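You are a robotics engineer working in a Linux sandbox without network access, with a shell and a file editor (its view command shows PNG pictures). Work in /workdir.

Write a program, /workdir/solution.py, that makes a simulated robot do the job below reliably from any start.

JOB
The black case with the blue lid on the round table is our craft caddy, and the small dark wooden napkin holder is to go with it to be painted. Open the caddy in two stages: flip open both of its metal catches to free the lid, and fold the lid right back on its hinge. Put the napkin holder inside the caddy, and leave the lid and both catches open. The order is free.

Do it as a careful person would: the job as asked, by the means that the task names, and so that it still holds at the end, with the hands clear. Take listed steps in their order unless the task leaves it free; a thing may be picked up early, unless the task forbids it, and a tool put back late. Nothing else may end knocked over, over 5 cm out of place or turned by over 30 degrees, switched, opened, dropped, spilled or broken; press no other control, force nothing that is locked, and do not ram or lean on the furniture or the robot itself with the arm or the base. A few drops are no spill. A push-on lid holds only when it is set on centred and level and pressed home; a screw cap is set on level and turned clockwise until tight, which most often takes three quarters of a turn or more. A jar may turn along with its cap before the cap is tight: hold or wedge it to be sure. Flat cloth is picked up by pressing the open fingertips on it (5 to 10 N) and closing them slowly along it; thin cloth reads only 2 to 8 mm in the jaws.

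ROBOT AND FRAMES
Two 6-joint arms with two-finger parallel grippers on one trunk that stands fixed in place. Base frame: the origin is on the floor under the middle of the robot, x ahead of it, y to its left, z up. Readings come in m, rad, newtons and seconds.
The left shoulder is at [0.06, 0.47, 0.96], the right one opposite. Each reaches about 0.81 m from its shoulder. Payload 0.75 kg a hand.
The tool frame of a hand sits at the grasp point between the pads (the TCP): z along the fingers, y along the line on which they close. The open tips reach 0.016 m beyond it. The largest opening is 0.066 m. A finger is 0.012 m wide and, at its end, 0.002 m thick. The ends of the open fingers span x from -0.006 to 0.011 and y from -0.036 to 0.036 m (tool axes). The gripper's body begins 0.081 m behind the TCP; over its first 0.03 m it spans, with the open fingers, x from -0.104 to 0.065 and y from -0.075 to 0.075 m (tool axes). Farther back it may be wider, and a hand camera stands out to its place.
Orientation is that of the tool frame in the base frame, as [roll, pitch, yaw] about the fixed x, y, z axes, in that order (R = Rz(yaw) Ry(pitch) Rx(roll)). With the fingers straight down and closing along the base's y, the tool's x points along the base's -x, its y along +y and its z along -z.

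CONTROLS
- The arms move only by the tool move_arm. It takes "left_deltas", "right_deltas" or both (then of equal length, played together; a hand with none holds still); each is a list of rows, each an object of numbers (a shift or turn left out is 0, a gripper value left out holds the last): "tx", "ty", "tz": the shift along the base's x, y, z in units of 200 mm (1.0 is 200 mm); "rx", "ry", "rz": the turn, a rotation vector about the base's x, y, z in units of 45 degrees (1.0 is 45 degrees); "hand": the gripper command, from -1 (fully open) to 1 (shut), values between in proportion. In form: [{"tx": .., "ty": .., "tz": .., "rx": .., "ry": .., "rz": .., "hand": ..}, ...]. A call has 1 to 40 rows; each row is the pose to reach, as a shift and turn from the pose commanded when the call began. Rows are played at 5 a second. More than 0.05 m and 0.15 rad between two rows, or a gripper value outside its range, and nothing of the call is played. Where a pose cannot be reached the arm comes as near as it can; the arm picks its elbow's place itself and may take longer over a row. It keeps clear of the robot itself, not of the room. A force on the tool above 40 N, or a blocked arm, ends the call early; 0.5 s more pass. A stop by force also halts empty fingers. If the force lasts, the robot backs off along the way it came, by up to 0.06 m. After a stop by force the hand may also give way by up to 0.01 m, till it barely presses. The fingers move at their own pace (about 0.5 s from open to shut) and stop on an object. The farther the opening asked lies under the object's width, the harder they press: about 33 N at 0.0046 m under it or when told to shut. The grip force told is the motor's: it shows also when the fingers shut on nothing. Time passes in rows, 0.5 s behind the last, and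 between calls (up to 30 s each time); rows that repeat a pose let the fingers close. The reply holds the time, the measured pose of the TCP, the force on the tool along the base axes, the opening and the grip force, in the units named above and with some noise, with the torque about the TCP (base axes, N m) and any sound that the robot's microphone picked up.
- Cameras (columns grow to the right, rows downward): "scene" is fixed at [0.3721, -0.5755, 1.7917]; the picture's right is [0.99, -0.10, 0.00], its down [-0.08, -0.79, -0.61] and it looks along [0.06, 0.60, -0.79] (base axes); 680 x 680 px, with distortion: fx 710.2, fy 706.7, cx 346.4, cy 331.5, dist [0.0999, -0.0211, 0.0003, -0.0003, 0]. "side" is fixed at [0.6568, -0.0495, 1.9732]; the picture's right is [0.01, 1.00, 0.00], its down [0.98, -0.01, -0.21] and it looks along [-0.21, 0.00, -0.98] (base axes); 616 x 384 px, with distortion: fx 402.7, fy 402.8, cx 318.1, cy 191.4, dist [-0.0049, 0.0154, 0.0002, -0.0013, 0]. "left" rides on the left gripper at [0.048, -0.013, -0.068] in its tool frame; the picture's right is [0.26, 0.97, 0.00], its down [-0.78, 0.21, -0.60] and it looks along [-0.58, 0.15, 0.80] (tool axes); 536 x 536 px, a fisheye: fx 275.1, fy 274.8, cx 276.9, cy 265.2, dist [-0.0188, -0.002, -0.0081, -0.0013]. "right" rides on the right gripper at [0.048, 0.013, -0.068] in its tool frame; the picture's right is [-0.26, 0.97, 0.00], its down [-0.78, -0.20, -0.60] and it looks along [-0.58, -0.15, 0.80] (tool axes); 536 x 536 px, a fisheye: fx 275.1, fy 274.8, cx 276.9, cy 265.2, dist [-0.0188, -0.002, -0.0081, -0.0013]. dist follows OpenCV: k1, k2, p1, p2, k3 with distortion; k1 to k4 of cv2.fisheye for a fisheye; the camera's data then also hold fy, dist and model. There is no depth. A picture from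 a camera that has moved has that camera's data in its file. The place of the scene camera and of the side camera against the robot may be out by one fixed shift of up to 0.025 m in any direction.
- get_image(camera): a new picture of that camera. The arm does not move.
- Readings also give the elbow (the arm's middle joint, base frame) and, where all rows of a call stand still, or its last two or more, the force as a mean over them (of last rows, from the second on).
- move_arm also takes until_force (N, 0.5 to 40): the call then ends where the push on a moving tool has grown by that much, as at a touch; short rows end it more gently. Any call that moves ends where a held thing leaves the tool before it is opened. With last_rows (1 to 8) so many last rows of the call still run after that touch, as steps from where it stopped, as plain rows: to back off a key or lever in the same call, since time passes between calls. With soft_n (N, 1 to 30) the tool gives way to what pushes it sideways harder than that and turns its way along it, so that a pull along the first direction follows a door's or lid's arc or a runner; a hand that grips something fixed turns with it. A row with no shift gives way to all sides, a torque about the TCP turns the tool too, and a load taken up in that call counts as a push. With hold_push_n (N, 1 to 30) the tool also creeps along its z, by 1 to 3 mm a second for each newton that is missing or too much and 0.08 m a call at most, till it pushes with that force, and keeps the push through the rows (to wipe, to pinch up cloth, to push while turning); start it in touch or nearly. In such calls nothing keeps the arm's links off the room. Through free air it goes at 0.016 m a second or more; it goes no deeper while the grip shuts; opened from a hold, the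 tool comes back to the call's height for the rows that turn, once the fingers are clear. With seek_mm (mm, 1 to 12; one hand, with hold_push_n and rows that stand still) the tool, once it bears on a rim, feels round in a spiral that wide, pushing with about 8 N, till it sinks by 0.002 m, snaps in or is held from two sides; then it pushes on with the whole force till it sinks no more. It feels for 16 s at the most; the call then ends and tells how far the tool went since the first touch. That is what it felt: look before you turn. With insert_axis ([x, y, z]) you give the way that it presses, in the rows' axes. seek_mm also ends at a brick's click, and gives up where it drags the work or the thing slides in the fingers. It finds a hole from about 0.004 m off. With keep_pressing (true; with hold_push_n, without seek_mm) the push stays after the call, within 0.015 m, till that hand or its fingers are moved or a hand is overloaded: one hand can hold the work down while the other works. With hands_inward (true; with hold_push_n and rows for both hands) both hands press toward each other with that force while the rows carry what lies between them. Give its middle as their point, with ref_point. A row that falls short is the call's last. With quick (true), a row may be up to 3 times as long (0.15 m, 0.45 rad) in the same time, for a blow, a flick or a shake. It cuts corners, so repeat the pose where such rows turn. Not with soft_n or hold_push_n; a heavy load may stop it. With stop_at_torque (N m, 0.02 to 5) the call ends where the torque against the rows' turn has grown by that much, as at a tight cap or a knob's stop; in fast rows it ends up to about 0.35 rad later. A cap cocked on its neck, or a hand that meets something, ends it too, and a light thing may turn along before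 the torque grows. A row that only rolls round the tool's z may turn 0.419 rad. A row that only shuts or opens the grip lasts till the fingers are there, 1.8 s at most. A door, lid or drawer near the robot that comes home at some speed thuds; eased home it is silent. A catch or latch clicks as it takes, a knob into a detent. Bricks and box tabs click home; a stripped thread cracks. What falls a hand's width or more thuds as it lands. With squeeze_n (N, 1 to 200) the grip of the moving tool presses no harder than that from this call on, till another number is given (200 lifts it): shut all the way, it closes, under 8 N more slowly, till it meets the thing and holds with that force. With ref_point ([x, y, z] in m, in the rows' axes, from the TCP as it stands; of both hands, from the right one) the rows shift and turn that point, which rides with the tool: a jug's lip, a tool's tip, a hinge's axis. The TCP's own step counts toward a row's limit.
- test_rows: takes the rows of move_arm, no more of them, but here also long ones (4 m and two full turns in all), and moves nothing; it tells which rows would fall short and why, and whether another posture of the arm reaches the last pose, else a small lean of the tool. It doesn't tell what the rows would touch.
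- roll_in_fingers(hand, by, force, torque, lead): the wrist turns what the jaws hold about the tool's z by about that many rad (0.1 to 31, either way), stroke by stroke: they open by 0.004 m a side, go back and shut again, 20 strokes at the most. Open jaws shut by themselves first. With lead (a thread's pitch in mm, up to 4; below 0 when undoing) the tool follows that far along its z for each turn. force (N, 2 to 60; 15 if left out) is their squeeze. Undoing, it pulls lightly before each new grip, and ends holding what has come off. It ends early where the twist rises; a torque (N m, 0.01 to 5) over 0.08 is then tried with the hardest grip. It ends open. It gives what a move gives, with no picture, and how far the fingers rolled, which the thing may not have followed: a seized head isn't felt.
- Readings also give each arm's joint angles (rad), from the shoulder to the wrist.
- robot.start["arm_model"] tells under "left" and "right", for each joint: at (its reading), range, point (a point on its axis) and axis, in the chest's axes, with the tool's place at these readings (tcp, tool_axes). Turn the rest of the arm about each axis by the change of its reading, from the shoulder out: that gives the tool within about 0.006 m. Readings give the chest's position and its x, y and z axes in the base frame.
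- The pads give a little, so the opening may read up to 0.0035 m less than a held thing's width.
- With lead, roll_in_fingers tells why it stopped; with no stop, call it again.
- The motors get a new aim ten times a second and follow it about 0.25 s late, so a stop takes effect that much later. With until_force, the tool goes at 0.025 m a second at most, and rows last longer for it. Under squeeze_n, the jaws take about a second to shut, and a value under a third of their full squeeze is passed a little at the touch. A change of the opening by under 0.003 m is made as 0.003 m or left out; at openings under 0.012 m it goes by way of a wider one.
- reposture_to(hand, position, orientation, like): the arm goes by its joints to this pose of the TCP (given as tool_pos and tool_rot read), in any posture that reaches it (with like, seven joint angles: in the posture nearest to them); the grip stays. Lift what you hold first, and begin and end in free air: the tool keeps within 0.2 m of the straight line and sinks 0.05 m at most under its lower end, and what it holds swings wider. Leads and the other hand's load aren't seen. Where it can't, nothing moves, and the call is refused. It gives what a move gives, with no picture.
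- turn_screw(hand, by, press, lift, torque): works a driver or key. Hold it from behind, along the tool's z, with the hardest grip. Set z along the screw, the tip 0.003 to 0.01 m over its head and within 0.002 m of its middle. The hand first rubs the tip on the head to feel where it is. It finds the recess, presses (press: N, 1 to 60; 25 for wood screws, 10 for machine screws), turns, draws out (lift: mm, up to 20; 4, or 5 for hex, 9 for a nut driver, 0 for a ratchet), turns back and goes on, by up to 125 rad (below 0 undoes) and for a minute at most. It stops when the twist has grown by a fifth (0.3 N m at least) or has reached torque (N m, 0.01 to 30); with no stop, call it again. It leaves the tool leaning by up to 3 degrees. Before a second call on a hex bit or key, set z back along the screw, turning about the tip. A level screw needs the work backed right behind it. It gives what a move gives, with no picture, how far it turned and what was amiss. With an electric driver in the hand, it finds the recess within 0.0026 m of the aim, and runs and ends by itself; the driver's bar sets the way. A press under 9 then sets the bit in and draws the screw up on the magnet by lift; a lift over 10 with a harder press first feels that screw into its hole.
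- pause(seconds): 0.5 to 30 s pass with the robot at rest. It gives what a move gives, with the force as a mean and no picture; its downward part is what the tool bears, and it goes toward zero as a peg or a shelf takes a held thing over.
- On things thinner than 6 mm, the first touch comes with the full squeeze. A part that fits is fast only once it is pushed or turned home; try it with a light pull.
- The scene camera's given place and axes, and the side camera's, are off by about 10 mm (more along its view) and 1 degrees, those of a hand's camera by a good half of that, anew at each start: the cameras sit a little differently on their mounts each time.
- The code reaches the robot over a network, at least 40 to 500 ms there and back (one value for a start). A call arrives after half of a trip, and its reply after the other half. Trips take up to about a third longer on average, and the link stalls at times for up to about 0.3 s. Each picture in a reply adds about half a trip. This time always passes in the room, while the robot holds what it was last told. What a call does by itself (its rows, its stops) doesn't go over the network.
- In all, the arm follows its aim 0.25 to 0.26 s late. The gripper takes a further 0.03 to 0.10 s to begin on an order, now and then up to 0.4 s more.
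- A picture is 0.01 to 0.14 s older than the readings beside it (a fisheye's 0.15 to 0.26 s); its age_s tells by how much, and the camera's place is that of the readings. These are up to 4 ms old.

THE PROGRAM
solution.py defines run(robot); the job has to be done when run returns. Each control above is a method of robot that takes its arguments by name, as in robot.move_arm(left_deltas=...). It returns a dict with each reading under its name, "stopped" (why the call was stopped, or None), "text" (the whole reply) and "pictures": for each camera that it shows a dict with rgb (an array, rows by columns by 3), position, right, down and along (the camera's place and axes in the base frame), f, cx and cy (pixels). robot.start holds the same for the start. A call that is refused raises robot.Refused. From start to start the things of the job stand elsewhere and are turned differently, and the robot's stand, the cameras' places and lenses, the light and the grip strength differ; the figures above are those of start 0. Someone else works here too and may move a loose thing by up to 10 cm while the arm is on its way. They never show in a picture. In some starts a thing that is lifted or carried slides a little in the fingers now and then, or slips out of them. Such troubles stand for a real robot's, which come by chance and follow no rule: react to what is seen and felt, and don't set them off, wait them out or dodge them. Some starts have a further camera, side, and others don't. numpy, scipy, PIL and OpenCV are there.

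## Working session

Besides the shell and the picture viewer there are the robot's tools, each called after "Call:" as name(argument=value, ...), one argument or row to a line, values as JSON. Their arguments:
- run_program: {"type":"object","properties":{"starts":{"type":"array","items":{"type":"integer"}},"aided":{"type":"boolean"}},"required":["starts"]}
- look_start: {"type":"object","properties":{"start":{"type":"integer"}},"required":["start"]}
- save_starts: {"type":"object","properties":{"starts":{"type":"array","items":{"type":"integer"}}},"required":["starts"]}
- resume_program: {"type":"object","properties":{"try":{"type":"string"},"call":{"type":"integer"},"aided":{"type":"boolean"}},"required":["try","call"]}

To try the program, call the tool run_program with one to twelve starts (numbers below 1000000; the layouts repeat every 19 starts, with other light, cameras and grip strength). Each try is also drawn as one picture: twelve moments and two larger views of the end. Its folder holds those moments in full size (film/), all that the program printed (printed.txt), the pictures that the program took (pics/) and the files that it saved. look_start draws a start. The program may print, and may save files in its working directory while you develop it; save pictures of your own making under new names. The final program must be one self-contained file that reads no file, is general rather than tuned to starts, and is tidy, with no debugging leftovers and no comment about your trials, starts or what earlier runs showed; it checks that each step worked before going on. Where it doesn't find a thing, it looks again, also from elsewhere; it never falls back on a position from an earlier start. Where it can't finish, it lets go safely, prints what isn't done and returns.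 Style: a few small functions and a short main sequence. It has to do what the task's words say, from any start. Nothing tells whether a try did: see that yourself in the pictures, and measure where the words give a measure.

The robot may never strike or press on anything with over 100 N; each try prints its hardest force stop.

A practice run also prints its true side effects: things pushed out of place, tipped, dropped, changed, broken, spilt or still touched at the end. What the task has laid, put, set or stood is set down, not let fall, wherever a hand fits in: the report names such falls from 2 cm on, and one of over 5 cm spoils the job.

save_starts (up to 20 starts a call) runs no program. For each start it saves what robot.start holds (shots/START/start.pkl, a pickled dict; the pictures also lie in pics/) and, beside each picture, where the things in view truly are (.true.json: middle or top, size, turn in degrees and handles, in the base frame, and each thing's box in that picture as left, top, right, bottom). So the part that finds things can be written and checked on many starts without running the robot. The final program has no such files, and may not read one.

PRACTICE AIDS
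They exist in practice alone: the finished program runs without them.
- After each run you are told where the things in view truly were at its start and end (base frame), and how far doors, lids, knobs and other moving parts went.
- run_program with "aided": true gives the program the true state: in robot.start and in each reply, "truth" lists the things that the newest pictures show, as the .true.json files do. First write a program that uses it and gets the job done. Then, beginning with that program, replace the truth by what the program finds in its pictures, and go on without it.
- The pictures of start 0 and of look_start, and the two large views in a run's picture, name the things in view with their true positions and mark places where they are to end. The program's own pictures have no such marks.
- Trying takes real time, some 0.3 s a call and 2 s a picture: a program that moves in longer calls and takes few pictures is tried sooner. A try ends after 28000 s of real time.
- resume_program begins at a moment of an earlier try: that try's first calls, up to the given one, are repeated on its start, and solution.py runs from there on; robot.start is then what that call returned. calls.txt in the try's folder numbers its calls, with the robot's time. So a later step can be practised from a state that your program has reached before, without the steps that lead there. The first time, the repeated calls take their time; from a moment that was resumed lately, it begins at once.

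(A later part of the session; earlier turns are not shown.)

```bash
cd /workdir && cat src/3_planning.py
```

```text
# ---------------------------------------------------------------- kinematics and clearance

SHOULDER = {"left": np.array([0.06, 0.47, 0.96]), "right": np.array([0.06, -0.47, 0.96])}
OTHER = {"left": "right", "right": "left"}
UPPER_ARM, FOREARM, WRIST = 0.3058, 0.3, 0.2
PARKED = np.array([0, -19, 62, 0, 104, 0.0])
DOWN = spin(V, 180.0)
WIDE = 0.066
IMPOSSIBLE, HANDOVER = np.inf, 4
ROUND_THE_INSIDE = [(-1, 1, -1, -0.095), (-1, 1, 0.095, 1), (-1, -0.191, -1, 1), (0.191, 1, -1, 1)]

Plan = namedtuple("Plan", "cost side path")


def joints(side, T):
    """Joint angles that put the tool at T, and the distance from shoulder to wrist."""
    w = T[..., :3, 3] - WRIST * T[..., :3, 2] - SHOULDER[side]
    stretch = norm(w, axis=-1)
    d = np.clip(stretch, 0.05, UPPER_ARM + FOREARM - 1e-4)
    waist = np.degrees(np.arctan2(w[..., 1], w[..., 0]))
    lift = np.degrees(np.arccos(w[..., 2] / stretch) - np.arccos((UPPER_ARM**2 + d**2 - FOREARM**2) / (2 * UPPER_ARM * d)))
    elbow = np.degrees(np.arccos((d**2 - UPPER_ARM**2 - FOREARM**2) / (2 * UPPER_ARM * FOREARM)))
    M = spin(V, -lift - elbow) @ spin(UP, -waist) @ T
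    wrist = np.degrees([np.arctan2(M[..., 1, 2], M[..., 0, 2]), np.arccos(np.clip(M[..., 2, 2], -1, 1)),
                        np.arctan2(M[..., 2, 1], -M[..., 2, 0])])
    return np.stack([waist, lift, elbow, *wrist], -1), stretch


def links(side, q):
    """Poses of elbow and tool at the joint angles q."""
    q = np.moveaxis(q, -1, 0)
    elbow = shift(SHOULDER[side]) @ spin(UP, q[0]) @ spin(V, q[1]) @ shift(UPPER_ARM * UP) @ spin(V, q[2])
    return elbow, elbow @ shift(FOREARM * UP) @ spin(UP, q[3]) @ spin(V, q[4]) @ spin(UP, q[5]) @ shift(WRIST * UP)


def ridges(width, depths):
    """Points on the outer edges of the fingers, so far behind their ends."""
    return np.array([(x, s * (width / 2 + 0.002 + 0.4 * d), 0.0155 - d) for d in depths for s in (-1, 1)
                     for x in (-0.0006 - 0.33 * d, 0.0093 + 0.22 * d)])


def hand_points(width, free_depth):
    """Points that outline the hand, leaving out the fingers' last free_depth."""
    half = max(0.06, width / 2 + 0.042)
    return np.vstack([ridges(width, np.linspace(free_depth, 0.07, 4)),
                      grid(np.linspace(-0.04, 0.035, 4), np.linspace(-half, half, 6), [-0.111, -0.091, -0.072]),
                      grid([-0.104, -0.075], [-0.023, 0.023], [-0.13, -0.105, -0.081]),
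                      grid([0.065], [-0.03, 0, 0.03], [-0.085, -0.06])])


def distance(points, blocks):
    """Distance from points (..., n, 3) to the nearest of the blocks, each a pose and two corners."""
    nearest = np.inf
    for T, low, high in blocks:
        p = apply(inv(T), points)
        x, y, z = np.moveaxis(np.maximum(low - p, p - high), -1, 0)
        outside = np.sqrt(np.maximum(x, 0)**2 + np.maximum(y, 0)**2 + np.maximum(z, 0)**2)
        nearest = np.minimum(nearest, outside + np.minimum(np.maximum(np.maximum(x, y), z), 0))
    return nearest


def excess(x, easy, limit):
    """A cost that grows from 0 at easy to 1 at the limit of what is possible."""
    e = np.maximum((x - easy) / (limit - easy), 0)
    return np.where(e > 1, IMPOSSIBLE, e**2)


def strain(side, paths):
    """How near each path (..., poses, 4, 4) comes to the limits of the arm."""
    q, stretch = joints(side, paths)
    jump = np.abs(np.diff(q, axis=-2, prepend=q[..., :1, :])).max(-1)
    terms = [3 * excess(stretch, 0.53, 0.593), excess(stretch, 0.26, 0.19), excess(q[..., 1], 68, 79),
             excess(q[..., 4], 35, 14), excess(q[..., 4], 105, 120), excess(jump, 50, 100),
             excess(np.abs(q[..., 3]), 120, 165), excess(np.abs(q[..., 5]), 120, 165)]
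    return sum(t.max(-1) for t in terms)


def arm_gap(side, paths, blocks):
    """Clearance of forearm and wrist at each pose."""
    elbow, _ = links(side, joints(side, paths)[0])
    spine = [apply(elbow, np.outer(np.linspace(0, FOREARM, 7), UP)), apply(paths, np.outer([-0.17, -0.14], UP))]
    return distance(np.concatenate(spine, -2), blocks).min(-1) - 0.04


def room(side, paths, blocks, hand, margin=0.025):
    """Clearance at each pose, in margins; the nearer the fingertips, the less of it is needed."""
    wanted = np.clip(0.2 * np.abs(hand[:, 2] - 0.0155), 0.005, margin)
    return np.minimum((distance(apply(paths, hand), blocks) / wanted).min(-1), arm_gap(side, paths, blocks) / margin)


def costs(side, paths, blocks, width, preference=0.0):
    """The cost of each path; clearance is only worked out for paths within reach."""
    cost = strain(side, paths) + preference
    good = cost < IMPOSSIBLE
    if good.any():
        cost[good] += 3 * excess(room(side, paths[good], blocks, hand_points(width, 0.025)).min(-1), 1, 0.25)
    return cost


def best(paths, blocks, width, preference, sides=tuple(SHOULDER)):
    found = {side: costs(side, paths, blocks, width, preference) for side in sides}
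    return min((Plan(c.min(), side, paths[c.argmin()]) for side, c in found.items()), key=lambda p: p.cost)


def feasible(plan, what):
    if plan.cost == IMPOSSIBLE:
        raise Setback(f"{what} is out of reach")
    return plan


class Scene:
    """Where the things stand. For planning, caddy and lid may hold one value for each pose of a path."""

    def __init__(self):
        self.caddy = self.holder = None
        self.catches, self.lid, self.clutter = dict.fromkeys(CATCHES, 0.0), 0.0, []

    def but(self, **changes):
        other = copy.copy(self)
        vars(other).update(changes)
        return other

    def but_catch(self, u):
        return self.but(catches={k: a for k, a in self.catches.items() if k != u})

    def shape(self):
        """The caddy as it should look. A half open lid stands at no exact angle, so it only counts as hiding things."""
        body, *rest = caddy_shape(self.catches, self.lid)
        return [body] + placed(np.eye(4), rest, None if self.lid in (0, LID_OPEN) else IGNORED)

    def holder_inside(self):
        return self.holder is not None and (np.abs(apply(inv(self.caddy) @ self.holder, 0.0375 * UP)) < (0.2, 0.104, RIM)).all()

    def loose_blocks(self):
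        holder = [] if self.holder is None else [(self.holder, *HOLDER_BOUNDS)]
        return holder + [(shift(p), (-0.02, -0.02, -0.02), (0.02, 0.02, 0.025)) for p in self.clutter]

    def blocks(self, height=0.04, hollow=False):
        """What the arms keep clear of: the table up to that height, the trunk, the wall and the things."""
        blocks = self.loose_blocks() + [(np.eye(4), *corners) for corners in [
            ((-9, -9, -9), (9, 9, TABLE + (0.2 if self.caddy is None else height))),
            ((-9, -9, -9), (0.21, 9, 0.9)), ((0.2, 0.62, -9), (9, 9, 9))]]
        if self.caddy is not None:
            top = self.caddy @ lid_turn(self.lid)
            blocks += [(top, (-0.2, -0.102, 0.124), (0.2, 0.104, LID_TOP)), (top, (-0.08, -0.01, LID_TOP), (0.08, 0.01, 0.195))]
            blocks += [(self.caddy, (a, c, 0), (b, d, RIM)) for a, b, c, d in (ROUND_THE_INSIDE if hollow else [(-0.2, 0.2, -0.104, 0.106)])]
            blocks += [(self.caddy @ catch_turn(u, a), (-0.02, -0.13, 0.1), (0.02, HOOK_EDGE, 0.188)) for u, a in self.catches.items()]
        return blocks


def reachable(side, poses):
    return list(joints(side, poses[strain(side, poses[:, None]) < IMPOSSIBLE])[0])


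def detours(side, T):
    """Joint angles near T that are drawn back, sideways or up."""
    q = joints(side, T)[0]
    home = (SHOULDER[side] - T[:3, 3]) * [1, 1, 0]
    home /= norm(home)
    ways = np.array([UP, home, -T[:3, 2], 0.7 * (home + UP), np.cross(UP, home), np.cross(home, UP)])
    drawn = [q + k * (PARKED - q) * [0, 1, 1, 0, wrist, 0] for k, wrist in ((0.5, 0), (1, 0), (1, 1))]
    return reachable(side, shift(np.vstack([0.07 * ways, 0.16 * ways])) @ T) + drawn


def stations(side, start, goal):
    """Joint angles on, over and beside the straight way."""
    t = np.linspace(0, 1, 5)[:, None]
    across = (goal - start)[:3, 3]
    line = pose(start[:3, 3] + t * across, Rotation.from_rotvec(t * rotvec(goal @ inv(start))) * Rotation.from_matrix(start[:3, :3]))
    return reachable(side, (shift(grid((-0.16, -0.08, 0), [0], (0, 0.06, 0.14, 0.3)))[:, None] @ line).reshape(-1, 4, 4))


def from_edge(T):
    return TABLE_RADIUS - norm(T[..., :2, 3] - TABLE_MIDDLE, axis=-1)


def hazard(holder):
    """How bad it would be if the holder fell from there."""
    return 8 * (holder[..., 2, 3] - TABLE) + 60 * np.clip(0.1 - from_edge(holder), 0, 0.1) + 3 * (1 - holder[..., 2, 2])


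def route(side, start, goal, blocks, opening, load=None):
    """A short way by the joints from start to goal, well clear of the blocks; with a load, low over the table."""
    def gap(poses):
        return np.minimum(distance(apply(poses, hand), blocks).min(-1), arm_gap(side, poses, blocks))

    hand, margin, ends = hand_points(opening, 0), 0.06, np.array([start, goal])
    if load is not None:
        hand, margin = np.vstack([hand, apply(load, HOLDER_POINTS)]), 0.045
    nodes = np.array([*joints(side, ends)[0], *detours(side, start), *detours(side, goal), *stations(side, start, goal)])
    legs = links(side, np.linspace(nodes[:, None], nodes, 13, axis=2))[1]
    length = 0.02 + norm(np.diff(legs[..., :3, 3], axis=2), axis=-1).sum(2) + 0.001 * np.abs(nodes[:, None] - nodes).max(2)
    from_ends = norm(legs[..., None, :3, 3] - ends[:, :3, 3], axis=-1)
    wanted = np.minimum(margin, (gap(ends) + 5 * margin * from_ends).min(-1))
    cramped = np.maximum(wanted[:, 0, 0] - gap(legs[:, 0, 0]), 0)
    lack, checked = np.maximum(cramped[:, None], cramped), np.zeros(length.shape, bool)
    length *= 1 if load is None else (1 + hazard(legs @ load).mean(2)) / 3
    while True:
        before = dijkstra(length * (1 + 15 * lack) + 1500 * lack**2, indices=1, return_predecessors=True)[1]
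        chain = [0]
        while chain[-1] != 1:
            chain.append(before[chain[-1]])
        used = chain[1:], chain[:-1]
        if checked[used].all():
            return np.concatenate(legs[used[::-1]][:, 1:])
        lack[used], checked[used] = np.maximum(wanted[used] - gap(legs[used]), 0).max(1), True


# ---------------------------------------------------------------- the manoeuvres, in the caddy's frame

TIP = np.array([0.0045, 0, 0.0155])
CLOSED_TIP = ridges(0, np.linspace(0, 0.03, 31))


def release_path(u, skew, lean, roll):
    """Above the catch, then shut fingertips on the lid right behind its hook, the outer one tilted up."""
    R = spin(UP, skew) @ spin(U, -11.0) @ spin(V, lean) @ DOWN @ spin(UP, roll)
    points = apply(R, CLOSED_TIP)
    low = points[:, 2].min()
    beside_hook = points[points[:, 2] < low + 0.005]
    x, y, _ = beside_hook[beside_hook[:, 1].argmin()]
    on_lid = shift([u - x - 0.01 * np.sin(np.radians(skew)), HOOK_EDGE + 0.0045 - y, LID_TOP - low]) @ R
    return shift([(0, -0.03, 0.025) - 0.06 * R[:3, 2], (0, 0, 0.011), (0, 0, 0)]) @ on_lid


def fold_path(u, lean, outward, roll):
    """Two strokes: against the hook to open it half way, then down the inside of its plate."""
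    R = spin(U, outward) @ spin(V, lean) @ DOWN @ spin(UP, roll)
    corners = apply(R, CLOSED_TIP[:4])
    tip = corners.mean(0) * [1, 1, 0] + corners.min(0) * UP
    way = [(-0.091, 0.197), (-0.091, 0.183), (-0.112, 0.175), (-0.135, 0.172), (-0.155, 0.162), (-0.15, 0.195),
           (-0.122, 0.195), (-0.124, 0.175), (-0.126, 0.16), (-0.145, 0.143), (-0.16, 0.122), (-0.164, 0.088), (-0.155, 0.17)]
    way = np.array([(u, v, z) for v, z in way]) - tip
    above = way[0] + (0, -0.035, 0.01) - 0.06 * R[:3, 2]
    return shift([above, *way, above]) @ R


LIP_ANGLES = np.array([0, 0, 0, 0, 8, 18, 30, 42, 54, 66, 78, 86.0])


def lip_path(u, yaw, swing, pitch, roll):
    """Shut fingertips under the lid's lip, pressed lightly into its corner while the lid swings up."""
    t = np.minimum(LIP_ANGLES / 70, 1)
    R = spin(UP, yaw + t * swing) @ spin(U, 90 - pitch - 8 * t) @ DOWN @ spin(UP, roll + 90)
    lid = lid_turn(LIP_ANGLES)
    points = apply(inv(lid) @ R, CLOSED_TIP) - inv(lid)[:, None, :3, 3]
    front = points[..., 1].max(1)
    top = np.where(points[..., 1] > front[:, None] - 0.006, points[..., 2], -1).max(1)
    inward = np.interp(LIP_ANGLES, [0, 42, 54, 78], [0.002, 0.008, 0.014, 0.035])
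    where = np.column_stack([u - points[:, :4, 0].mean(1), -0.104 + inward - front, 0.127 - top])
    where[:3] += [(0, -0.05, 0.04), (0, -0.022, -0.012), (0, 0, -0.012)]
    R[:, :3, 3] = apply(lid, where[:, None])[:, 0]
    return R


def handle_grip(u, lean, rock, roll, back):
    """Fingers across the carrying handle, or so far back from there."""
    return (shift([u, 0, 0.1913]) @ spin(U, rock) @ spin(V, lean) @ DOWN @ spin(UP, roll)
            @ shift(np.multiply.outer(0.011 - back, UP) - TIP))


HANDLE_ANGLES = np.array([0, 0, 0, 10, 25, 40, 55, 70, 86, 96, LID_OPEN, LID_OPEN])


def handle_path(u, lean, lean_end, lead, roll):
    """The lid swung by its handle to past its balance; from there on the hand only draws back."""
    rock = np.interp(HANDLE_ANGLES, [0, 40, 86, LID_OPEN], [-lead, -0.75 * lead, -0.75 * lead, 22 - 0.75 * lead])
    back = np.array([0.085, 0.04, 0, 0, 0, 0, 0, 0, 0, 0.006, 0.014, 0.05])
    return lid_turn(HANDLE_ANGLES) @ handle_grip(u, np.interp(HANDLE_ANGLES, [0, 86], [lean, lean_end]), rock, roll, back)


def push_path(angles, u, lean, outward, roll):
    """Shut fingertips against the inside of the lid's front edge while it stands at those angles."""
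    tips = apply(lid_turn(angles), [(u, -0.08, 0.115)])[:, 0]
    tips[[0, -1], 2] += 0.05
    return shift(tips) @ spin(U, outward) @ spin(V, lean) @ DOWN @ spin(UP, roll) @ shift(-TIP)


def plan_release(scene, u):
    options = grid(range(-30, 31, 10), range(-32, 33, 8), (0, 180))
    paths = scene.caddy @ np.array([release_path(u, *o) for o in options])
    camera_under = np.maximum(-paths[:, 0, 2, 0], 0)
    return best(paths, scene.but_catch(u).blocks(), 0.02, ((options[:, :2] / (20, 35))**2).sum(1) + 3 * camera_under)


def plan_fold(scene, u):
    options = grid(range(-54, 55, 6), (-6, 0, 8, 16, 24), (0, 90, 180, 270))
    paths = scene.caddy @ np.array([fold_path(u, *o) for o in options])
    return best(paths, scene.but_catch(u).blocks(), 0, ((options[:, :2] / (50, 30))**2).sum(1) + options[:, 2] % 180 / 180)


def plan_lip(scene, sides):
    options = grid((-0.014, 0, 0.014), range(-40, 41, 10), (-30, 0, 30), (8, 16), (0, 90, 180, 270))
    paths = scene.caddy @ np.array([lip_path(*o) for o in options])
    blocks = scene.but(lid=np.where(LIP_ANGLES > 50, LID_OPEN, LIP_ANGLES)).blocks()
    return best(paths, blocks, 0, ((options[:, :4] / (0.02, 35, 50, 14))**2).sum(1), sides)


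def plan_handle(scene, sides):
    options = grid((-0.035, 0, 0.035), range(-48, 49, 8), range(-48, 49, 8), (0, 12), (0, 180))
    u, lean, lean_end, lead = options[:, :4].T
    sensible = (np.abs(lean - lean_end) <= 24) & (u * lean >= 0)
    preference = (u / 0.06)**2 + (lean / 60)**2 + ((lean - lean_end) / 40)**2 + (lead / 25)**2
    paths = scene.caddy @ np.array([handle_path(*o) for o in options[sensible]])
    return best(paths, scene.but(lid=HANDLE_ANGLES).blocks(), 0.03, preference[sensible], sides)


def plan_push(scene, sides):
    angles = np.array([scene.lid - 15, scene.lid - 15, scene.lid, 80, 90, 100, 100])
    options = grid((-0.14, -0.06, 0, 0.06, 0.14), range(-60, 61, 15), range(-30, 91, 15), (0, 90, 180, 270))
    paths = scene.caddy @ np.array([push_path(angles, *o) for o in options])
    blocks = scene.but(lid=np.maximum(angles + 4, scene.lid)).blocks()
    return best(paths, blocks, 0, ((options[:, :3] / (0.2, 60, 90))**2).sum(1), sides)


def plan_slide(scene, target):
    """Down on the handle, across to where the caddy is to stand, and up again."""
    options = grid((-0.04, 0, 0.04), range(-48, 49, 8), range(-24, 25, 8), (0, 180))
    grips = np.array([handle_grip(*o, np.array([0.085, 0.04, 0, 0, 0.06])) for o in options])
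    stands = np.array([scene.caddy] * 3 + [target] * 2)
    return best(stands @ grips, scene.but(caddy=stands).blocks(), 0.03, ((options[:, :3] / (0.06, 60, 20))**2).sum(1))


def crowding(scene, target):
    """The cost of the caddy coming near the table's edge, the robot's trunk or other things on its way to the target."""
    way = np.array(between(scene.caddy, target, 0.03, 0.1))
    swept = apply(way, grid(np.linspace(-0.197, 0.197, 21), np.linspace(-0.1, 0.1, 11), [0.02])).reshape(-1, 3)
    return (excess(from_edge(target), 0.14, 0.08) + excess(swept[:, 0].min(), 0.27, 0.22)
            + 3 * excess(np.min(distance(swept, scene.loose_blocks())), 0.07, 0.015))


def plan_view(side, eye, point, blocks):
    """A pose from which the hand camera looks down on the point."""
    options = grid((0.24, 0.32, 0.42), range(0, 360, 20), (10, 25, 40, 55), range(-90, 91, 45))
    far, around, tilt, roll = options.T
    cameras = (shift(point) @ spin(UP, around) @ spin(V, tilt) @ shift(np.outer(far, UP)) @ DOWN
               @ spin(UP, roll + 90) @ spin(U, -12.0))
    return best((cameras @ eye)[:, None], blocks, WIDE, (far / 0.3)**2 + (tilt / 45)**2, [side])


# ---------------------------------------------------------------- the napkin holder's way, in its own frame

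PIVOTS = (0, 12, 24, 36, 48)
AJAR = 0.04


def plate_grip(lean, plate, roll):
    """Fingers on one plate of the holder, leaning along it."""
    x, z = (0.02, 0.038) if abs(lean) < 90 else (0.03, 0.054)
    return shift([-x * np.clip(lean / 30, -1, 1), 0.0215 * plate, z]) @ spin(V, -lean) @ DOWN @ spin(UP, roll) @ shift(-TIP)


GRIPS = np.array([plate_grip(*g) for g in grid([*range(-75, 76, 15), -135, -120, 120, 135], (-1, 1), (0, 180))])


def pick_path(holder, grip):
    """A look from above, three poses going in on the plate, and lifted. A plate that lies flat is taken at a slant."""
    tool = holder @ grip
    axis, slant = np.cross(UP, tool[:3, 2]) + 1e-9, np.degrees(np.arccos(np.clip(-tool[2, 2], -1, 1)))
    look, tool = spin(axis / norm(axis), [slant / 2, 28 * (abs(holder[2, 1]) > 0.7)], tool[:3, 3]) @ tool
    return np.array([look @ shift(-0.105 * UP), *tool @ shift(np.outer((-0.06, -0.016, 0), UP)), shift(0.03 * UP) @ tool])


def toil(side, A, B):
    """The cost of carrying something from tool poses A to B."""
    return (np.abs(joints(side, A)[0] - joints(side, B)[0]).max(-1) / 120)**2


def plan_place(scene, side, grip, pivots=(0,)):
    """The way down to the caddy's floor for a holder gripped so. The floor may turn it in the fingers by one of the pivots."""
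    spots = grid(np.linspace(-0.125, 0.125, 11), (-0.04, -0.02, 0, 0.02, 0.04), [FLOOR], range(0, 360, 15))
    stands, ahead, plans = shift(spots[:, :3]) @ spin(UP, spots[:, 3]), np.copysign(1, grip[0, 2]), []
    for pivot in pivots:
        outline = grid((-0.05, 0.05 + 0.0013 * pivot), (-0.025, 0.025), [0]) * ahead
        gap = ((0.19, 0.094) - np.abs(apply(stands, outline))[..., :2]).min((1, 2))
        paths = (scene.caddy @ shift(np.outer((0.15 + 0.001 * pivot, 0.075, 0), UP)) @ stands[gap > 0.02, None]
                 @ spin(V, ahead * pivot, apply(grip, TIP)) @ grip)
        plans.append(best(paths, scene.blocks(0, hollow=True), 0.03, excess(gap[gap > 0.02], 0.045, 0.02) + pivot / 8, [side]))
    return min(plans, key=lambda p: p.cost)


def free_places(scene, ys, heights, near):
    """Clear upright poses of the holder on or over the table, and how little each is liked."""
    spots = grid(np.arange(0.35, 0.56, 0.04), ys, TABLE + np.array(heights), range(0, 360, 30))
    stands = shift(spots[:, :3]) @ spin(UP, spots[:, 3])
    dislike = (excess(distance(apply(stands, HOLDER_POINTS), scene.blocks(-1)).min(1), 0.06, 0.035)
               + excess(from_edge(stands), 0.18, 0.06)
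               + 12 * (spots[:, 2] - TABLE - heights[0]) + (norm(spots[:, :2] - near[:2, 3], axis=1) / 0.25)**2)
    return stands[dislike < IMPOSSIBLE], dislike[dislike < IMPOSSIBLE]


def plan_put_back(scene, side, grip, near):
    stands, dislike = free_places(scene, np.arange(-0.48, 0.41, 0.04), [0], near)
    return best(shift(np.outer((0.07, 0.05, 0), UP)) @ stands[:, None] @ grip, scene.blocks(0), 0.03, dislike, [side])


def pair_costs(grips):
    """How near two hands come to each other, for each of these grips of one and each grip of the other."""
    hand = hand_points(0.03, 0)
    gaps = np.array([[cdist(a, b).min() for b in apply(GRIPS, hand)] for a in apply(grips, hand)])
    return np.where(grips[:, :3, 2] @ GRIPS[:, :3, 2].T > 0.2, IMPOSSIBLE, 4 * excess(gaps, 0.055, 0.024))


def meeting_costs(side, stands, blocks, grips, ends):
    """The cost of each grip at each meeting place, and of the way between there and that grip's end pose."""
    return np.array([costs(side, stands[:, None] @ grip @ shift([-0.08 * UP, 0 * UP]), blocks, AJAR, toil(side, stands @ grip, end))
                     for grip, end in zip(grips, ends)])


def plan_delivery(scene, side, holder, grips, pivots=(0,)):
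    """For each of that hand's grips: the cost of getting the holder from that pose into the open caddy,
    and the other hand's grip and the meeting place if it has to change hands."""
    scene, plans = scene.but(lid=LID_OPEN, holder=None), []
    for grip in grips:
        cost, _, path = plan_place(scene, side, grip, pivots)
        plans.append((cost + toil(side, holder @ grip, path[0]), None, None))
    if min(p[0] for p in plans) < HANDOVER:
        return plans
    pairs = pair_costs(grips)
    places = {j: p for j in np.flatnonzero(pairs.min(0) < IMPOSSIBLE) if (p := plan_place(scene, OTHER[side], GRIPS[j])).cost < IMPOSSIBLE}
    if places:
        takes = list(places)
        stands, dislike = free_places(scene, np.arange(-0.18, 0.25, 0.06), (0.06, 0.17, 0.26), scene.caddy)
        take = meeting_costs(OTHER[side], stands, scene.blocks(0), GRIPS[takes], [p.path[0] for p in places.values()])
        take += [[p.cost] for p in places.values()]
        for i, give in enumerate(meeting_costs(side, stands, scene.blocks(0), grips, holder @ grips)):
            total = HANDOVER + dislike + give + take + pairs[i, takes, None]
            j, k = np.unravel_index(total.argmin(), total.shape)
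            plans[i] = min(plans[i], (total[j, k], GRIPS[takes[j]], stands[k]), key=lambda p: p[0])
    return plans


def plan_pick(scene, sides):
    """The cost, hand and grip that serve best for the holder's whole way."""
    plans, inside = [(IMPOSSIBLE, None, None)], scene.holder_inside()
    paths = np.array([pick_path(scene.holder, grip) for grip in GRIPS])
    for side in sides:
        cost = costs(side, paths, scene.but(holder=None).blocks(0, inside), AJAR, 1.5 * (1 + paths[:, 3, 2, 2]))
        grips, cost = GRIPS[cost < IMPOSSIBLE], cost[cost < IMPOSSIBLE]
        if len(grips):
            cost += [p[0] for p in plan_delivery(scene, side, scene.holder, grips)]
            plans.append((cost.min(), side, grips[cost.argmin()]))
    return min(plans, key=lambda p: p[0])
```

```bash
cd /workdir && cat src/4_arm.py; cat dev/wrap.py dev/drop.py dev/mk.sh dev/lg.sh
```

```text
# ---------------------------------------------------------------- an arm

EMPTY, PLATE = 0.0015, 0.012


def sag(side, q):
    """How far the soft joints come to rest from their aim: by weight, and by friction when they were turning forward."""
    heights = apply(links(side, q + np.eye(7, 6, -1))[1], [-0.09 * UP])[:, 0, 2]
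    lever = np.degrees(heights[0] - heights[1:])
    return np.array([lever * [0, 2.7, 1.25, 3.8, 2.5, 0],
                     -np.abs(lever) * [0, 2.17, 1.04, 2.2, 0.54, 0] - [0.16, 0.06, 0.12, 0.08, 0.17, 0.2]])


def difference(A, B):
    """The turn, and the shift of the fingertips, that lead from tool pose B to A."""
    return np.r_[rotvec(A @ inv(B)), apply(A, TIP) - apply(B, TIP)]


def in_reach(side, T):
    """T, leaned about the fingertips toward the shoulder if the arm is too short for it."""
    wrist = apply(T, -WRIST * UP) - SHOULDER[side]
    over = norm(wrist) - 0.598
    if over <= 0:
        return T
    axis = np.cross(T[:3, 2], wrist / norm(wrist))
    return spin(axis / norm(axis), min(12, np.degrees(over / WRIST / norm(axis))), apply(T, TIP)) @ T


class Arm:
    """Moves the true hand. That lies off the readings by the errors of the joints' zeros, and by a small offset."""

    def __init__(self, robot, side):
        self.robot, self.side, self.reply = robot, side, robot.start
        self.aim, self.aim_known = self.reading(), False
        self.opening, self.load = WIDE, None
        self.zeros, self.doubt, self.offset = np.zeros(6), spread(1, 1, 1, 2, 2, 2), np.zeros(3)
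        self.way, self.extra_sag = np.zeros(6), np.zeros((2, 6))
        self.eye, self.eye_match = None, -1
        self.find_eye(Picture(robot.start["pictures"][side]))

    def reading(self):
        return pose(self.reply[self.side + "_tool_pos"], Rotation.from_euler("xyz", self.reply[self.side + "_tool_rot"]))

    def angles(self):
        return joints(self.side, self.reading())[0] + self.zeros

    def tool(self):
        return shift(self.offset) @ links(self.side, self.angles())[1]

    def width(self):
        return self.reply[self.side + "_width"]

    def above(self, T):
        return difference(self.tool(), T)[5]

    def find_eye(self, picture):
        """Find the tool's pose in the frame of its camera, from where that sees the open fingers."""
        fingers = finger_shape(self.width())
        moves = shift(grid(*[np.arange(-0.012, 0.013, 0.0015)] * 2, np.arange(-0.024, 0.025, 0.002)) @ picture.pose[:3, :3].T)
        tool = picture.search("dark", fingers, self.reading(), moves, 4)
        tool, match = picture.fit("dark", fingers, tool, spread(*[0.005] * 3, *[0.01] * 3), picture.pose, (8, 5, 3, 3))
        if match > self.eye_match:
            self.eye, self.eye_match = inv(picture.pose) @ tool, match

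    def picture(self):
        reply = self.robot.get_image(camera=self.side)
        picture = Picture(reply["pictures"][self.side])
        if self.width() > 0.06 and self.eye_match < 0.8:
            self.find_eye(picture)
        picture.pose = self.tool() @ inv(self.eye)
        carried = [] if self.load is None else placed(self.load, HOLDER)
        picture.cover = placed(self.eye, finger_shape(self.width()) + carried, IGNORED)
        return picture

    def look_at_load(self):
        """See how the holder lies in the fingers, and tell whether that is as it was thought."""
        picture, tool, thought = self.picture(), self.tool(), self.load
        picture.cover = picture.cover[:-len(HOLDER)]
        T, match = find_in_hand(picture, tool, tool @ self.load)
        if match > 0.5:
            self.load = inv(tool) @ T
        return (apart(thought, self.load) < (0.008, 6)).all()

    def check_load(self):
        if not self.look_at_load():
            raise Setback("the napkin holder has slid in the fingers")

    def leverage(self):
        """How the tool turns and shifts with a degree of each joint."""
        here, *turned = links(self.side, self.angles() + np.eye(7, 6, -1))[1]
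        return np.column_stack([difference(T, here) for T in turned])

    def slack(self):
        """Covariance of the tool's pose."""
        return self.leverage() @ self.doubt @ self.leverage().T + spread(*[0.008] * 3, *[0.005] * 3)

    def correct(self, tool, slack):
        """Take note that the tool was seen at this pose: a step of a Kalman filter for the zeros."""
        J = self.leverage()
        gain = self.doubt @ J.T @ inv(slack)
        self.zeros = self.zeros + gain @ difference(tool, shift(-self.offset) @ self.tool())
        self.doubt = self.doubt - gain @ J @ self.doubt
        self.offset = self.offset + difference(tool, self.tool())[3:]

    def play(self, aims, openings):
        """Send the aims as they are; tells whether the robot played them all."""
        for i in range(0, len(aims), 40):
            rows = [dict(zip(("tx", "ty", "tz", "rx", "ry", "rz", "hand"), map(float, [
                *(T - self.aim)[:3, 3] / 0.2, *rotvec(T @ inv(self.aim)) / (np.pi / 4), 1 - 2 * opening / WIDE])))
                for T, opening in zip(aims[i:i + 40], openings[i:i + 40])]
            self.reply = self.robot.move_arm(**{self.side + "_deltas": rows})
            self.aim, self.opening = aims[i + len(rows) - 1], openings[i + len(rows) - 1]
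            if self.load is not None and self.width() < EMPTY:
                self.load = None
                raise Setback("the napkin holder slipped out of the fingers")
            if self.reply["stopped"] or "out of reach" in self.reply["text"]:
                self.aim, self.aim_known = self.reading(), False
                return False
        return True

    def angles_for(self, T):
        return joints(self.side, in_reach(self.side, shift(-self.offset) @ T))[0]

    def aims_for(self, goals):
        """Aims that bring the soft arm through the goals."""
        aims, before = [self.aim], self.angles()
        for q in map(self.angles_for, goals):
            self.way, before = np.clip(self.way + (q - before) / 0.1, -1, 1), q
            weight, friction = sag(self.side, q) + self.extra_sag
            aim = q - self.zeros - weight - self.way * friction
            aim[2] = max(aim[2], 9)
            aims += between(aims[-1], links(self.side, aim)[1], 0.048, 0.145)
        return aims[1:] + aims[-1:]

    def move(self, path, opening=None, step=0.03):
        """Follow the path. Joint friction can trip the force stop, so go on as long as there is progress."""
        goals = [T for A, B in zip([self.tool(), *path], path) for T in between(A, B, step, 0.12)]
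        opening, left = self.opening if opening is None else opening, np.inf
        while not self.play(aims := self.aims_for(goals), [opening] * len(aims)):
            goals = goals[np.argmin([norm(difference(T, self.tool()) * np.repeat([0.15, 1], 3)) for T in goals]):]
            if (apart(goals[-1], self.tool()) < (0.004, 6)).all():
                return
            if len(goals) >= left:
                raise Setback(f"the {self.side} arm is blocked")
            left = len(goals)

    def settle(self, path, opening=None, step=0.03, within=0.002):
        """Follow the path through free air, and learn how the joints sag till the hand rests on its end."""
        for _ in range(5):
            self.move(path, opening, step)
            if not self.aim_known or np.abs(self.angles() - self.angles_for(path[-1])).max() > 2.5:
                self.renew_aim(path[-1])
            error = np.clip(self.angles() - self.angles_for(path[-1]), -1.5, 1.5)
            self.extra_sag = np.clip(self.extra_sag + 0.4 * np.array([error, error * self.way]), -1.5, 1.5)
            if norm(difference(self.tool(), path[-1])[3:]) < within:
                return
            path = path[-1:]

    def travel(self, goal, blocks, opening=None):
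        """Go to the goal by a way that is clear of the blocks."""
        way = route(self.side, self.tool(), goal, blocks, max(self.opening, opening or 0), self.load)
        if not self.aim_known or opening not in (None, self.opening):
            self.settle(way[:4], step=0.042, within=0.02)
            way = way[4:]
        self.settle(way, opening, 0.042, 0.008)

    def renew_aim(self, goal):
        """Rows count from the robot's last aim, which isn't told at the start or after a stop: set it outright."""
        aim = self.aims_for([goal])[-1]
        self.reply = self.robot.reposture_to(hand=self.side, position=aim[:3, 3].tolist(),
                                             orientation=Rotation.from_matrix(aim[:3, :3]).as_euler("xyz").tolist(),
                                             like=list(self.reply[self.side + "_joint angles"]))
        self.aim, self.aim_known = aim, not self.reply["stopped"]

    def press(self, T, force):
        """Come down on T till the soft arm presses there with about that force."""
        depth = max(force * norm((T[:3, 3] - SHOULDER[self.side])[:2])**2 / 240, 0.005)
        for _ in range(4):
            goal = shift((min(self.above(T), 0.005) - depth) * UP) @ T
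            self.move([goal], step=0.01)
            if self.above(goal) > 0.7 * depth:
                return

    def grip(self, *openings, sink=0.0):
        """Work the fingers through the openings while the arm holds still, or sinks so far in each row."""
        openings += openings[-1:] * 2
        aims = shift(np.outer(np.arange(1, len(openings) + 1), -sink * UP)) @ self.aim
        if not self.play(aims, openings):
            self.play([self.aim] * 3, openings[-3:])


# ======== DEV WRAPPER
import builtins, time, pickle, traceback, functools, inspect
np.set_printoptions(precision=1, suppress=True, linewidth=200)
_S = {'n': 0, 'truth': {}, 'table': None, 'calls': 0}
def log(*a):
    with open('log.txt', 'a') as f: builtins.print(*a, file=f)
def print(*a):
    builtins.print(*a); log('PRINT', *a)
def _note(r):
    _S['calls'] += 1
    for x in r.get('truth') or []: _S['truth'][x['name']] = x
def _state():
    T = _S['truth']
    if not T: return ''
    return 'TRUE ' + ' '.join(f"{T[k]['now']:.0f}" for k in sorted(T) if 'tool box' in k and 'now' in T[k]) + ''.join(
        f" {k[:3]}{T[k].get('centre')}{T[k].get('yaw', T[k].get('turn', ''))}/{T[k].get('tilt')}" for k in ('tool box', 'napkin holder') if k in T)
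def _p(T):
    return 'None' if T is None else f"({T[0,3]:.3f},{T[1,3]:.3f},{np.degrees(np.arctan2(T[1,0],T[0,0])):.0f})"
class _Robot:
    def __init__(s, r): s.r = r; s.start = r.start; s.Refused = r.Refused; _note(r.start)
    def __getattr__(s, k):
        def call(**kw):
            r = getattr(s.r, k)(**kw); _note(r)
            if k != 'get_image':
                for l in r['text'].split('\n'):
                    if 'out of reach' in l or not l.startswith(('time', 'left', 'right', 'chest', 'stops so', 'stopped in')): log('     >', l[:200])
            return r
        return call
def _wrap(owner, name, after):
    f = owner[name] if isinstance(owner, dict) else getattr(owner, name)
    @functools.wraps(f)
    def g(*a, **k):
        r = f(*a, **k); after(r, *a, **k); return r
    if isinstance(owner, dict): owner[name] = g
    else: setattr(owner, name, g)
def _before(name):
    f = globals()[name]
    @functools.wraps(f)
    def g(*a, **k):
        log(f"== {name} #{_S['calls']-1}", *[x for x in a if isinstance(x, (int, float))]); return f(*a, **k)
    globals()[name] = g
def _tip(arm):
    t = _S['table']
    return '' if t is None or t.caddy is None else (1000 * apply(inv(t.caddy) @ arm.tool(), TIP)).round().astype(int)
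def _played(r, arm, aims, op, **k):
    r = None if r else (arm.reply['stopped'] or 'short')
    log(f"  .{arm.side[0]} #{_S['calls']-1} n{len(aims)} tip{_tip(arm)} F{np.round(arm.reply[arm.side + '_ft_force']).astype(int)} w{1000*arm.width():.1f} d{joints(arm.side, arm.reading())[1]:.3f}", (r or '').replace('the force on the tool passed its limit', 'F')[:50])
_wrap(Arm, 'play', _played)
_wrap(Arm, 'move', lambda r, arm, path, *a, **k: log('    ~err', (1000 * difference(arm.tool(), path[-1])[3:]).round().astype(int), *arm.extra_sag))
_wrap(Arm, 'press', lambda r, arm, T, f: log(f"  pressed {f} above {1000*arm.above(T):.1f} tip{_tip(arm)} F{np.round(arm.reply[arm.side + '_ft_force']).astype(int)};"))
_wrap(Arm, 'renew_aim', lambda r, arm, g: log('    ~renew', (1000 * difference(arm.reading(), arm.aim)[3:]).round().astype(int)))
_wrap(Arm, 'find_eye', lambda r, arm, p: log('  eye', arm.side, 1000 * (arm.eye - inv(p.pose) @ arm.reading())[:3, 3], f"m{_S['fit'][3][1]:.2f}"))
def _fitted(r, pic, channel, shape, T, slack, *a, **k): _S['fit'] = (pic, channel, shape, r); _S['pose'] = pic.pose
_wrap(Picture, 'fit', _fitted)
def _overlay(tag, pic, channel, shape, T):
    im = np.ascontiguousarray(np.asarray(pic.lens['rgb'])[..., ::-1])
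    X, N, off, ok = pic.offsets(channel, placed(inv(pic.pose) @ T, shape), 3)
    for y, x, o, good in zip(*pic.pixels(X), off, ok):
        cv2.circle(im, (int(round(x)), int(round(y))), 1, (0, 255, 0) if good and abs(o) < 1.3 else (0, 255, 255) if good else (0, 0, 255), -1)
    cv2.imwrite(f"ov{_S['calls']-1:03d}_{tag}.jpg", im)
def _registered(pic, t, arm, *a, **k):
    log(f"  register {arm.side[0]} #{_S['calls']-1} m{_S['fit'][3][1]:.2f} new{_S['innov'][0]}{_S['innov'][1]} z{arm.zeros}")
    _overlay('reg', pic, 'blue', t.shape(), t.caddy)
_wrap(Table, 'register', _registered)
_wrap(Table, 'survey', lambda r, t: log('  survey', _p(t.caddy), list(t.cameras), [(1000 * p[:2]).round() for p in t.clutter], _state()))
_wrap(Table, 'track', lambda r, t: log(f"  track m{_S['fit'][3][1]:.2f}", _p(t.caddy), f'away {1000*norm((t.caddy-t.home)[:3,3]):.0f}', _state()))
_wrap(Table, 'read_catch', lambda r, t, *a: log('  catches', list(t.catches.values())))
_wrap(Table, 'read_lid', lambda r, t: log('  lid', t.lid, _state()))
def _spotted(r, pic, *a):
    log(f"  holder m{r[1]:.2f}", _p(r[0]), '' if r[0] is None else f'z{r[0][2,3]:.3f}', _state())
    if r[0] is not None: _overlay('hold', pic, 'dark', HOLDER, r[0])
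_wrap(globals(), 'find_holder', _spotted)
def _nearby(r, pic, shape, T, *a):
    log(f"  nearby #{_S['calls']-1} m{r[1]:.2f}", 1000 * (inv(T) @ r[0])[:3, 3], np.degrees(rotvec(inv(T) @ r[0])), _state())
    _overlay('near', pic, 'tint', shape, r[0])
    pickle.dump((pic.lens, pic.pose, [(s.points, s.kind) for s in pic.cover], [(s.points, s.kind) for s in shape], T, a, _S['truth'].get('napkin holder')), open(f"near{_S['calls']-1:03d}.pkl", 'wb'))
_wrap(globals(), 'find_nearby', _nearby)
_wrap(Table, '__init__', lambda r, t, *a: _S.update(table=t))
_approach = Table.approach
def _approach2(t, plan, what):
    log(f'  plan {what} {plan.side} cost {plan.cost:.1f} z', np.array2string((inv(t.caddy) @ plan.path[2])[:3, 2], precision=2), f'd{joints(plan.side, plan.path)[1].max():.3f}')
    return _approach(t, plan, what)
Table.approach = _approach2
_wrap(globals(), 'plan_pick', lambda r, *a: log('  pick', f'{r[0]:.1f}', r[1], None if r[2] is None else round(np.degrees(np.arctan2(r[2][0,2], -r[2][2,2])))))
for _n in 'slide_caddy release_catch fold_catch open_lid swing_by_fingertips swing_by_handle pick_holder hand_over set_down'.split(): _before(_n)
def _routed(way, side, start, goal, blocks, opening, load):
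    hand = hand_points(opening, 0) if load is None else np.vstack([hand_points(opening, 0), apply(load, HOLDER_POINTS)])
    g = np.minimum(distance(apply(way, hand), blocks).min(-1), arm_gap(side, way, blocks))
    log(f'    ~route {side[0]} legs {len(way)//12} gap min {1000*g.min():.0f} ends {1000*g[0]:.0f} {1000*g[-1]:.0f}')
_wrap(globals(), 'route', _routed)
_SAG = []
def _sagged(r, arm, path, *a, **k):
    _SAG.append((arm.side, inspect.stack()[2].function, joints(arm.side, arm.aim)[0], joints(arm.side, arm.reading())[0], arm.angles_for(path[-1]) - arm.zeros, arm.way.copy(), arm.aim_known, arm.load is not None))
    pickle.dump(_SAG, open('sag.pkl', 'wb'))
_wrap(Arm, 'move', _sagged)
_correct = Arm.correct
def _correct2(arm, tool, slack):
    d = difference(tool, arm.tool()); _S['innov'] = (1000 * d[3:]).round().astype(int), np.degrees(d[:3]); _correct(arm, tool, slack)
Arm.correct = _correct2
def _held(r, pic, tool, T):
    log(f"  held #{_S['calls']-1} m{r[1]:.2f} tilt {np.degrees(np.arccos(min(1, r[0][2,2]))):.0f} tip", (1000*apply(inv(r[0])@tool,TIP)).round().astype(int), 'was', (1000*apply(inv(T)@tool,TIP)).round().astype(int), f'turn {apart(T, r[0])[1]:.0f}', (1000 * apply(r[0], 0.0375 * UP)).round().astype(int), _state().split('nap')[-1])
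    _overlay('held', pic, 'tint', HOLDER, r[0])
    pickle.dump((pic.lens, pic.pose, [(s.points, s.kind) for s in pic.cover], tool, T, _S['truth'].get('napkin holder')), open(f"held{_S['calls']-1:03d}.pkl", 'wb'))
_wrap(globals(), 'find_in_hand', _held)
def _fallen(r, pic, point):
    log(f"  fallen #{_S['calls']-1} m{r[1]:.2f} at", (1000*point).round().astype(int), (1000 * apply(r[0], 0.0375 * UP)).round().astype(int), r[0][2, :3], _state().split('nap')[-1])
    _overlay('fall', pic, 'tint', HOLDER, r[0])
    pickle.dump((pic.lens, pic.pose, [(s.points, s.kind) for s in pic.cover], point, _S['truth'].get('napkin holder')), open(f"fall{_S['calls']-1:03d}.pkl", 'wb'))
_wrap(globals(), 'find_fallen', _fallen)
_run = run
def run(robot):
    t0 = time.process_time()
    try: _run(_Robot(robot))
    except Exception: log(traceback.format_exc()); raise
    finally: log('END', _state(), f'cpu {time.process_time()-t0:.0f}s')

# ======== DEV: let the holder fall once on the way
import random
_D = {'left': None, 'done': False}
_play = Arm.play
def _play_drop(arm, aims, openings):
    if arm.load is not None and not _D['done'] and len(aims) > 8:
        if _D['left'] is None: _D['left'] = random.randint(4, 50)
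        k = _D['left']
        if k < len(aims):
            _D['done'] = True
            log('  DROP at', 1000 * (aims[k] @ arm.load)[:3, 3], (aims[k] @ arm.load)[2, :3])
            load, arm.load = arm.load, None
            n = min(len(aims), k + 3)
            _play(arm, list(aims[:n]) + [aims[n - 1]], list(openings[:k]) + [0.016] * (n + 1 - k))
            arm.load = load
            return _play(arm, [arm.aim] * 3, [0] * 3)
        _D['left'] -= len(aims)
    return _play(arm, aims, openings)
Arm.play = _play_drop
#!/bin/bash
cd /workdir; cat src/[0-9]*.py > solution.py; [ "$1" = final ] || cat dev/wrap.py >> solution.py; python -c "import solution"
#!/bin/bash
# lg.sh folder [mid|all]
if [ "$2" = all ]; then cat $1/log.txt; elif [ "$2" = mid ]; then grep -v "    ~" $1/log.txt; else grep -vE "^ +(~|\.[lr] .*[0-9] ?$|eye)" $1/log.txt; fi | sed -E 's/ +/ /g' | cut -c1-170
```

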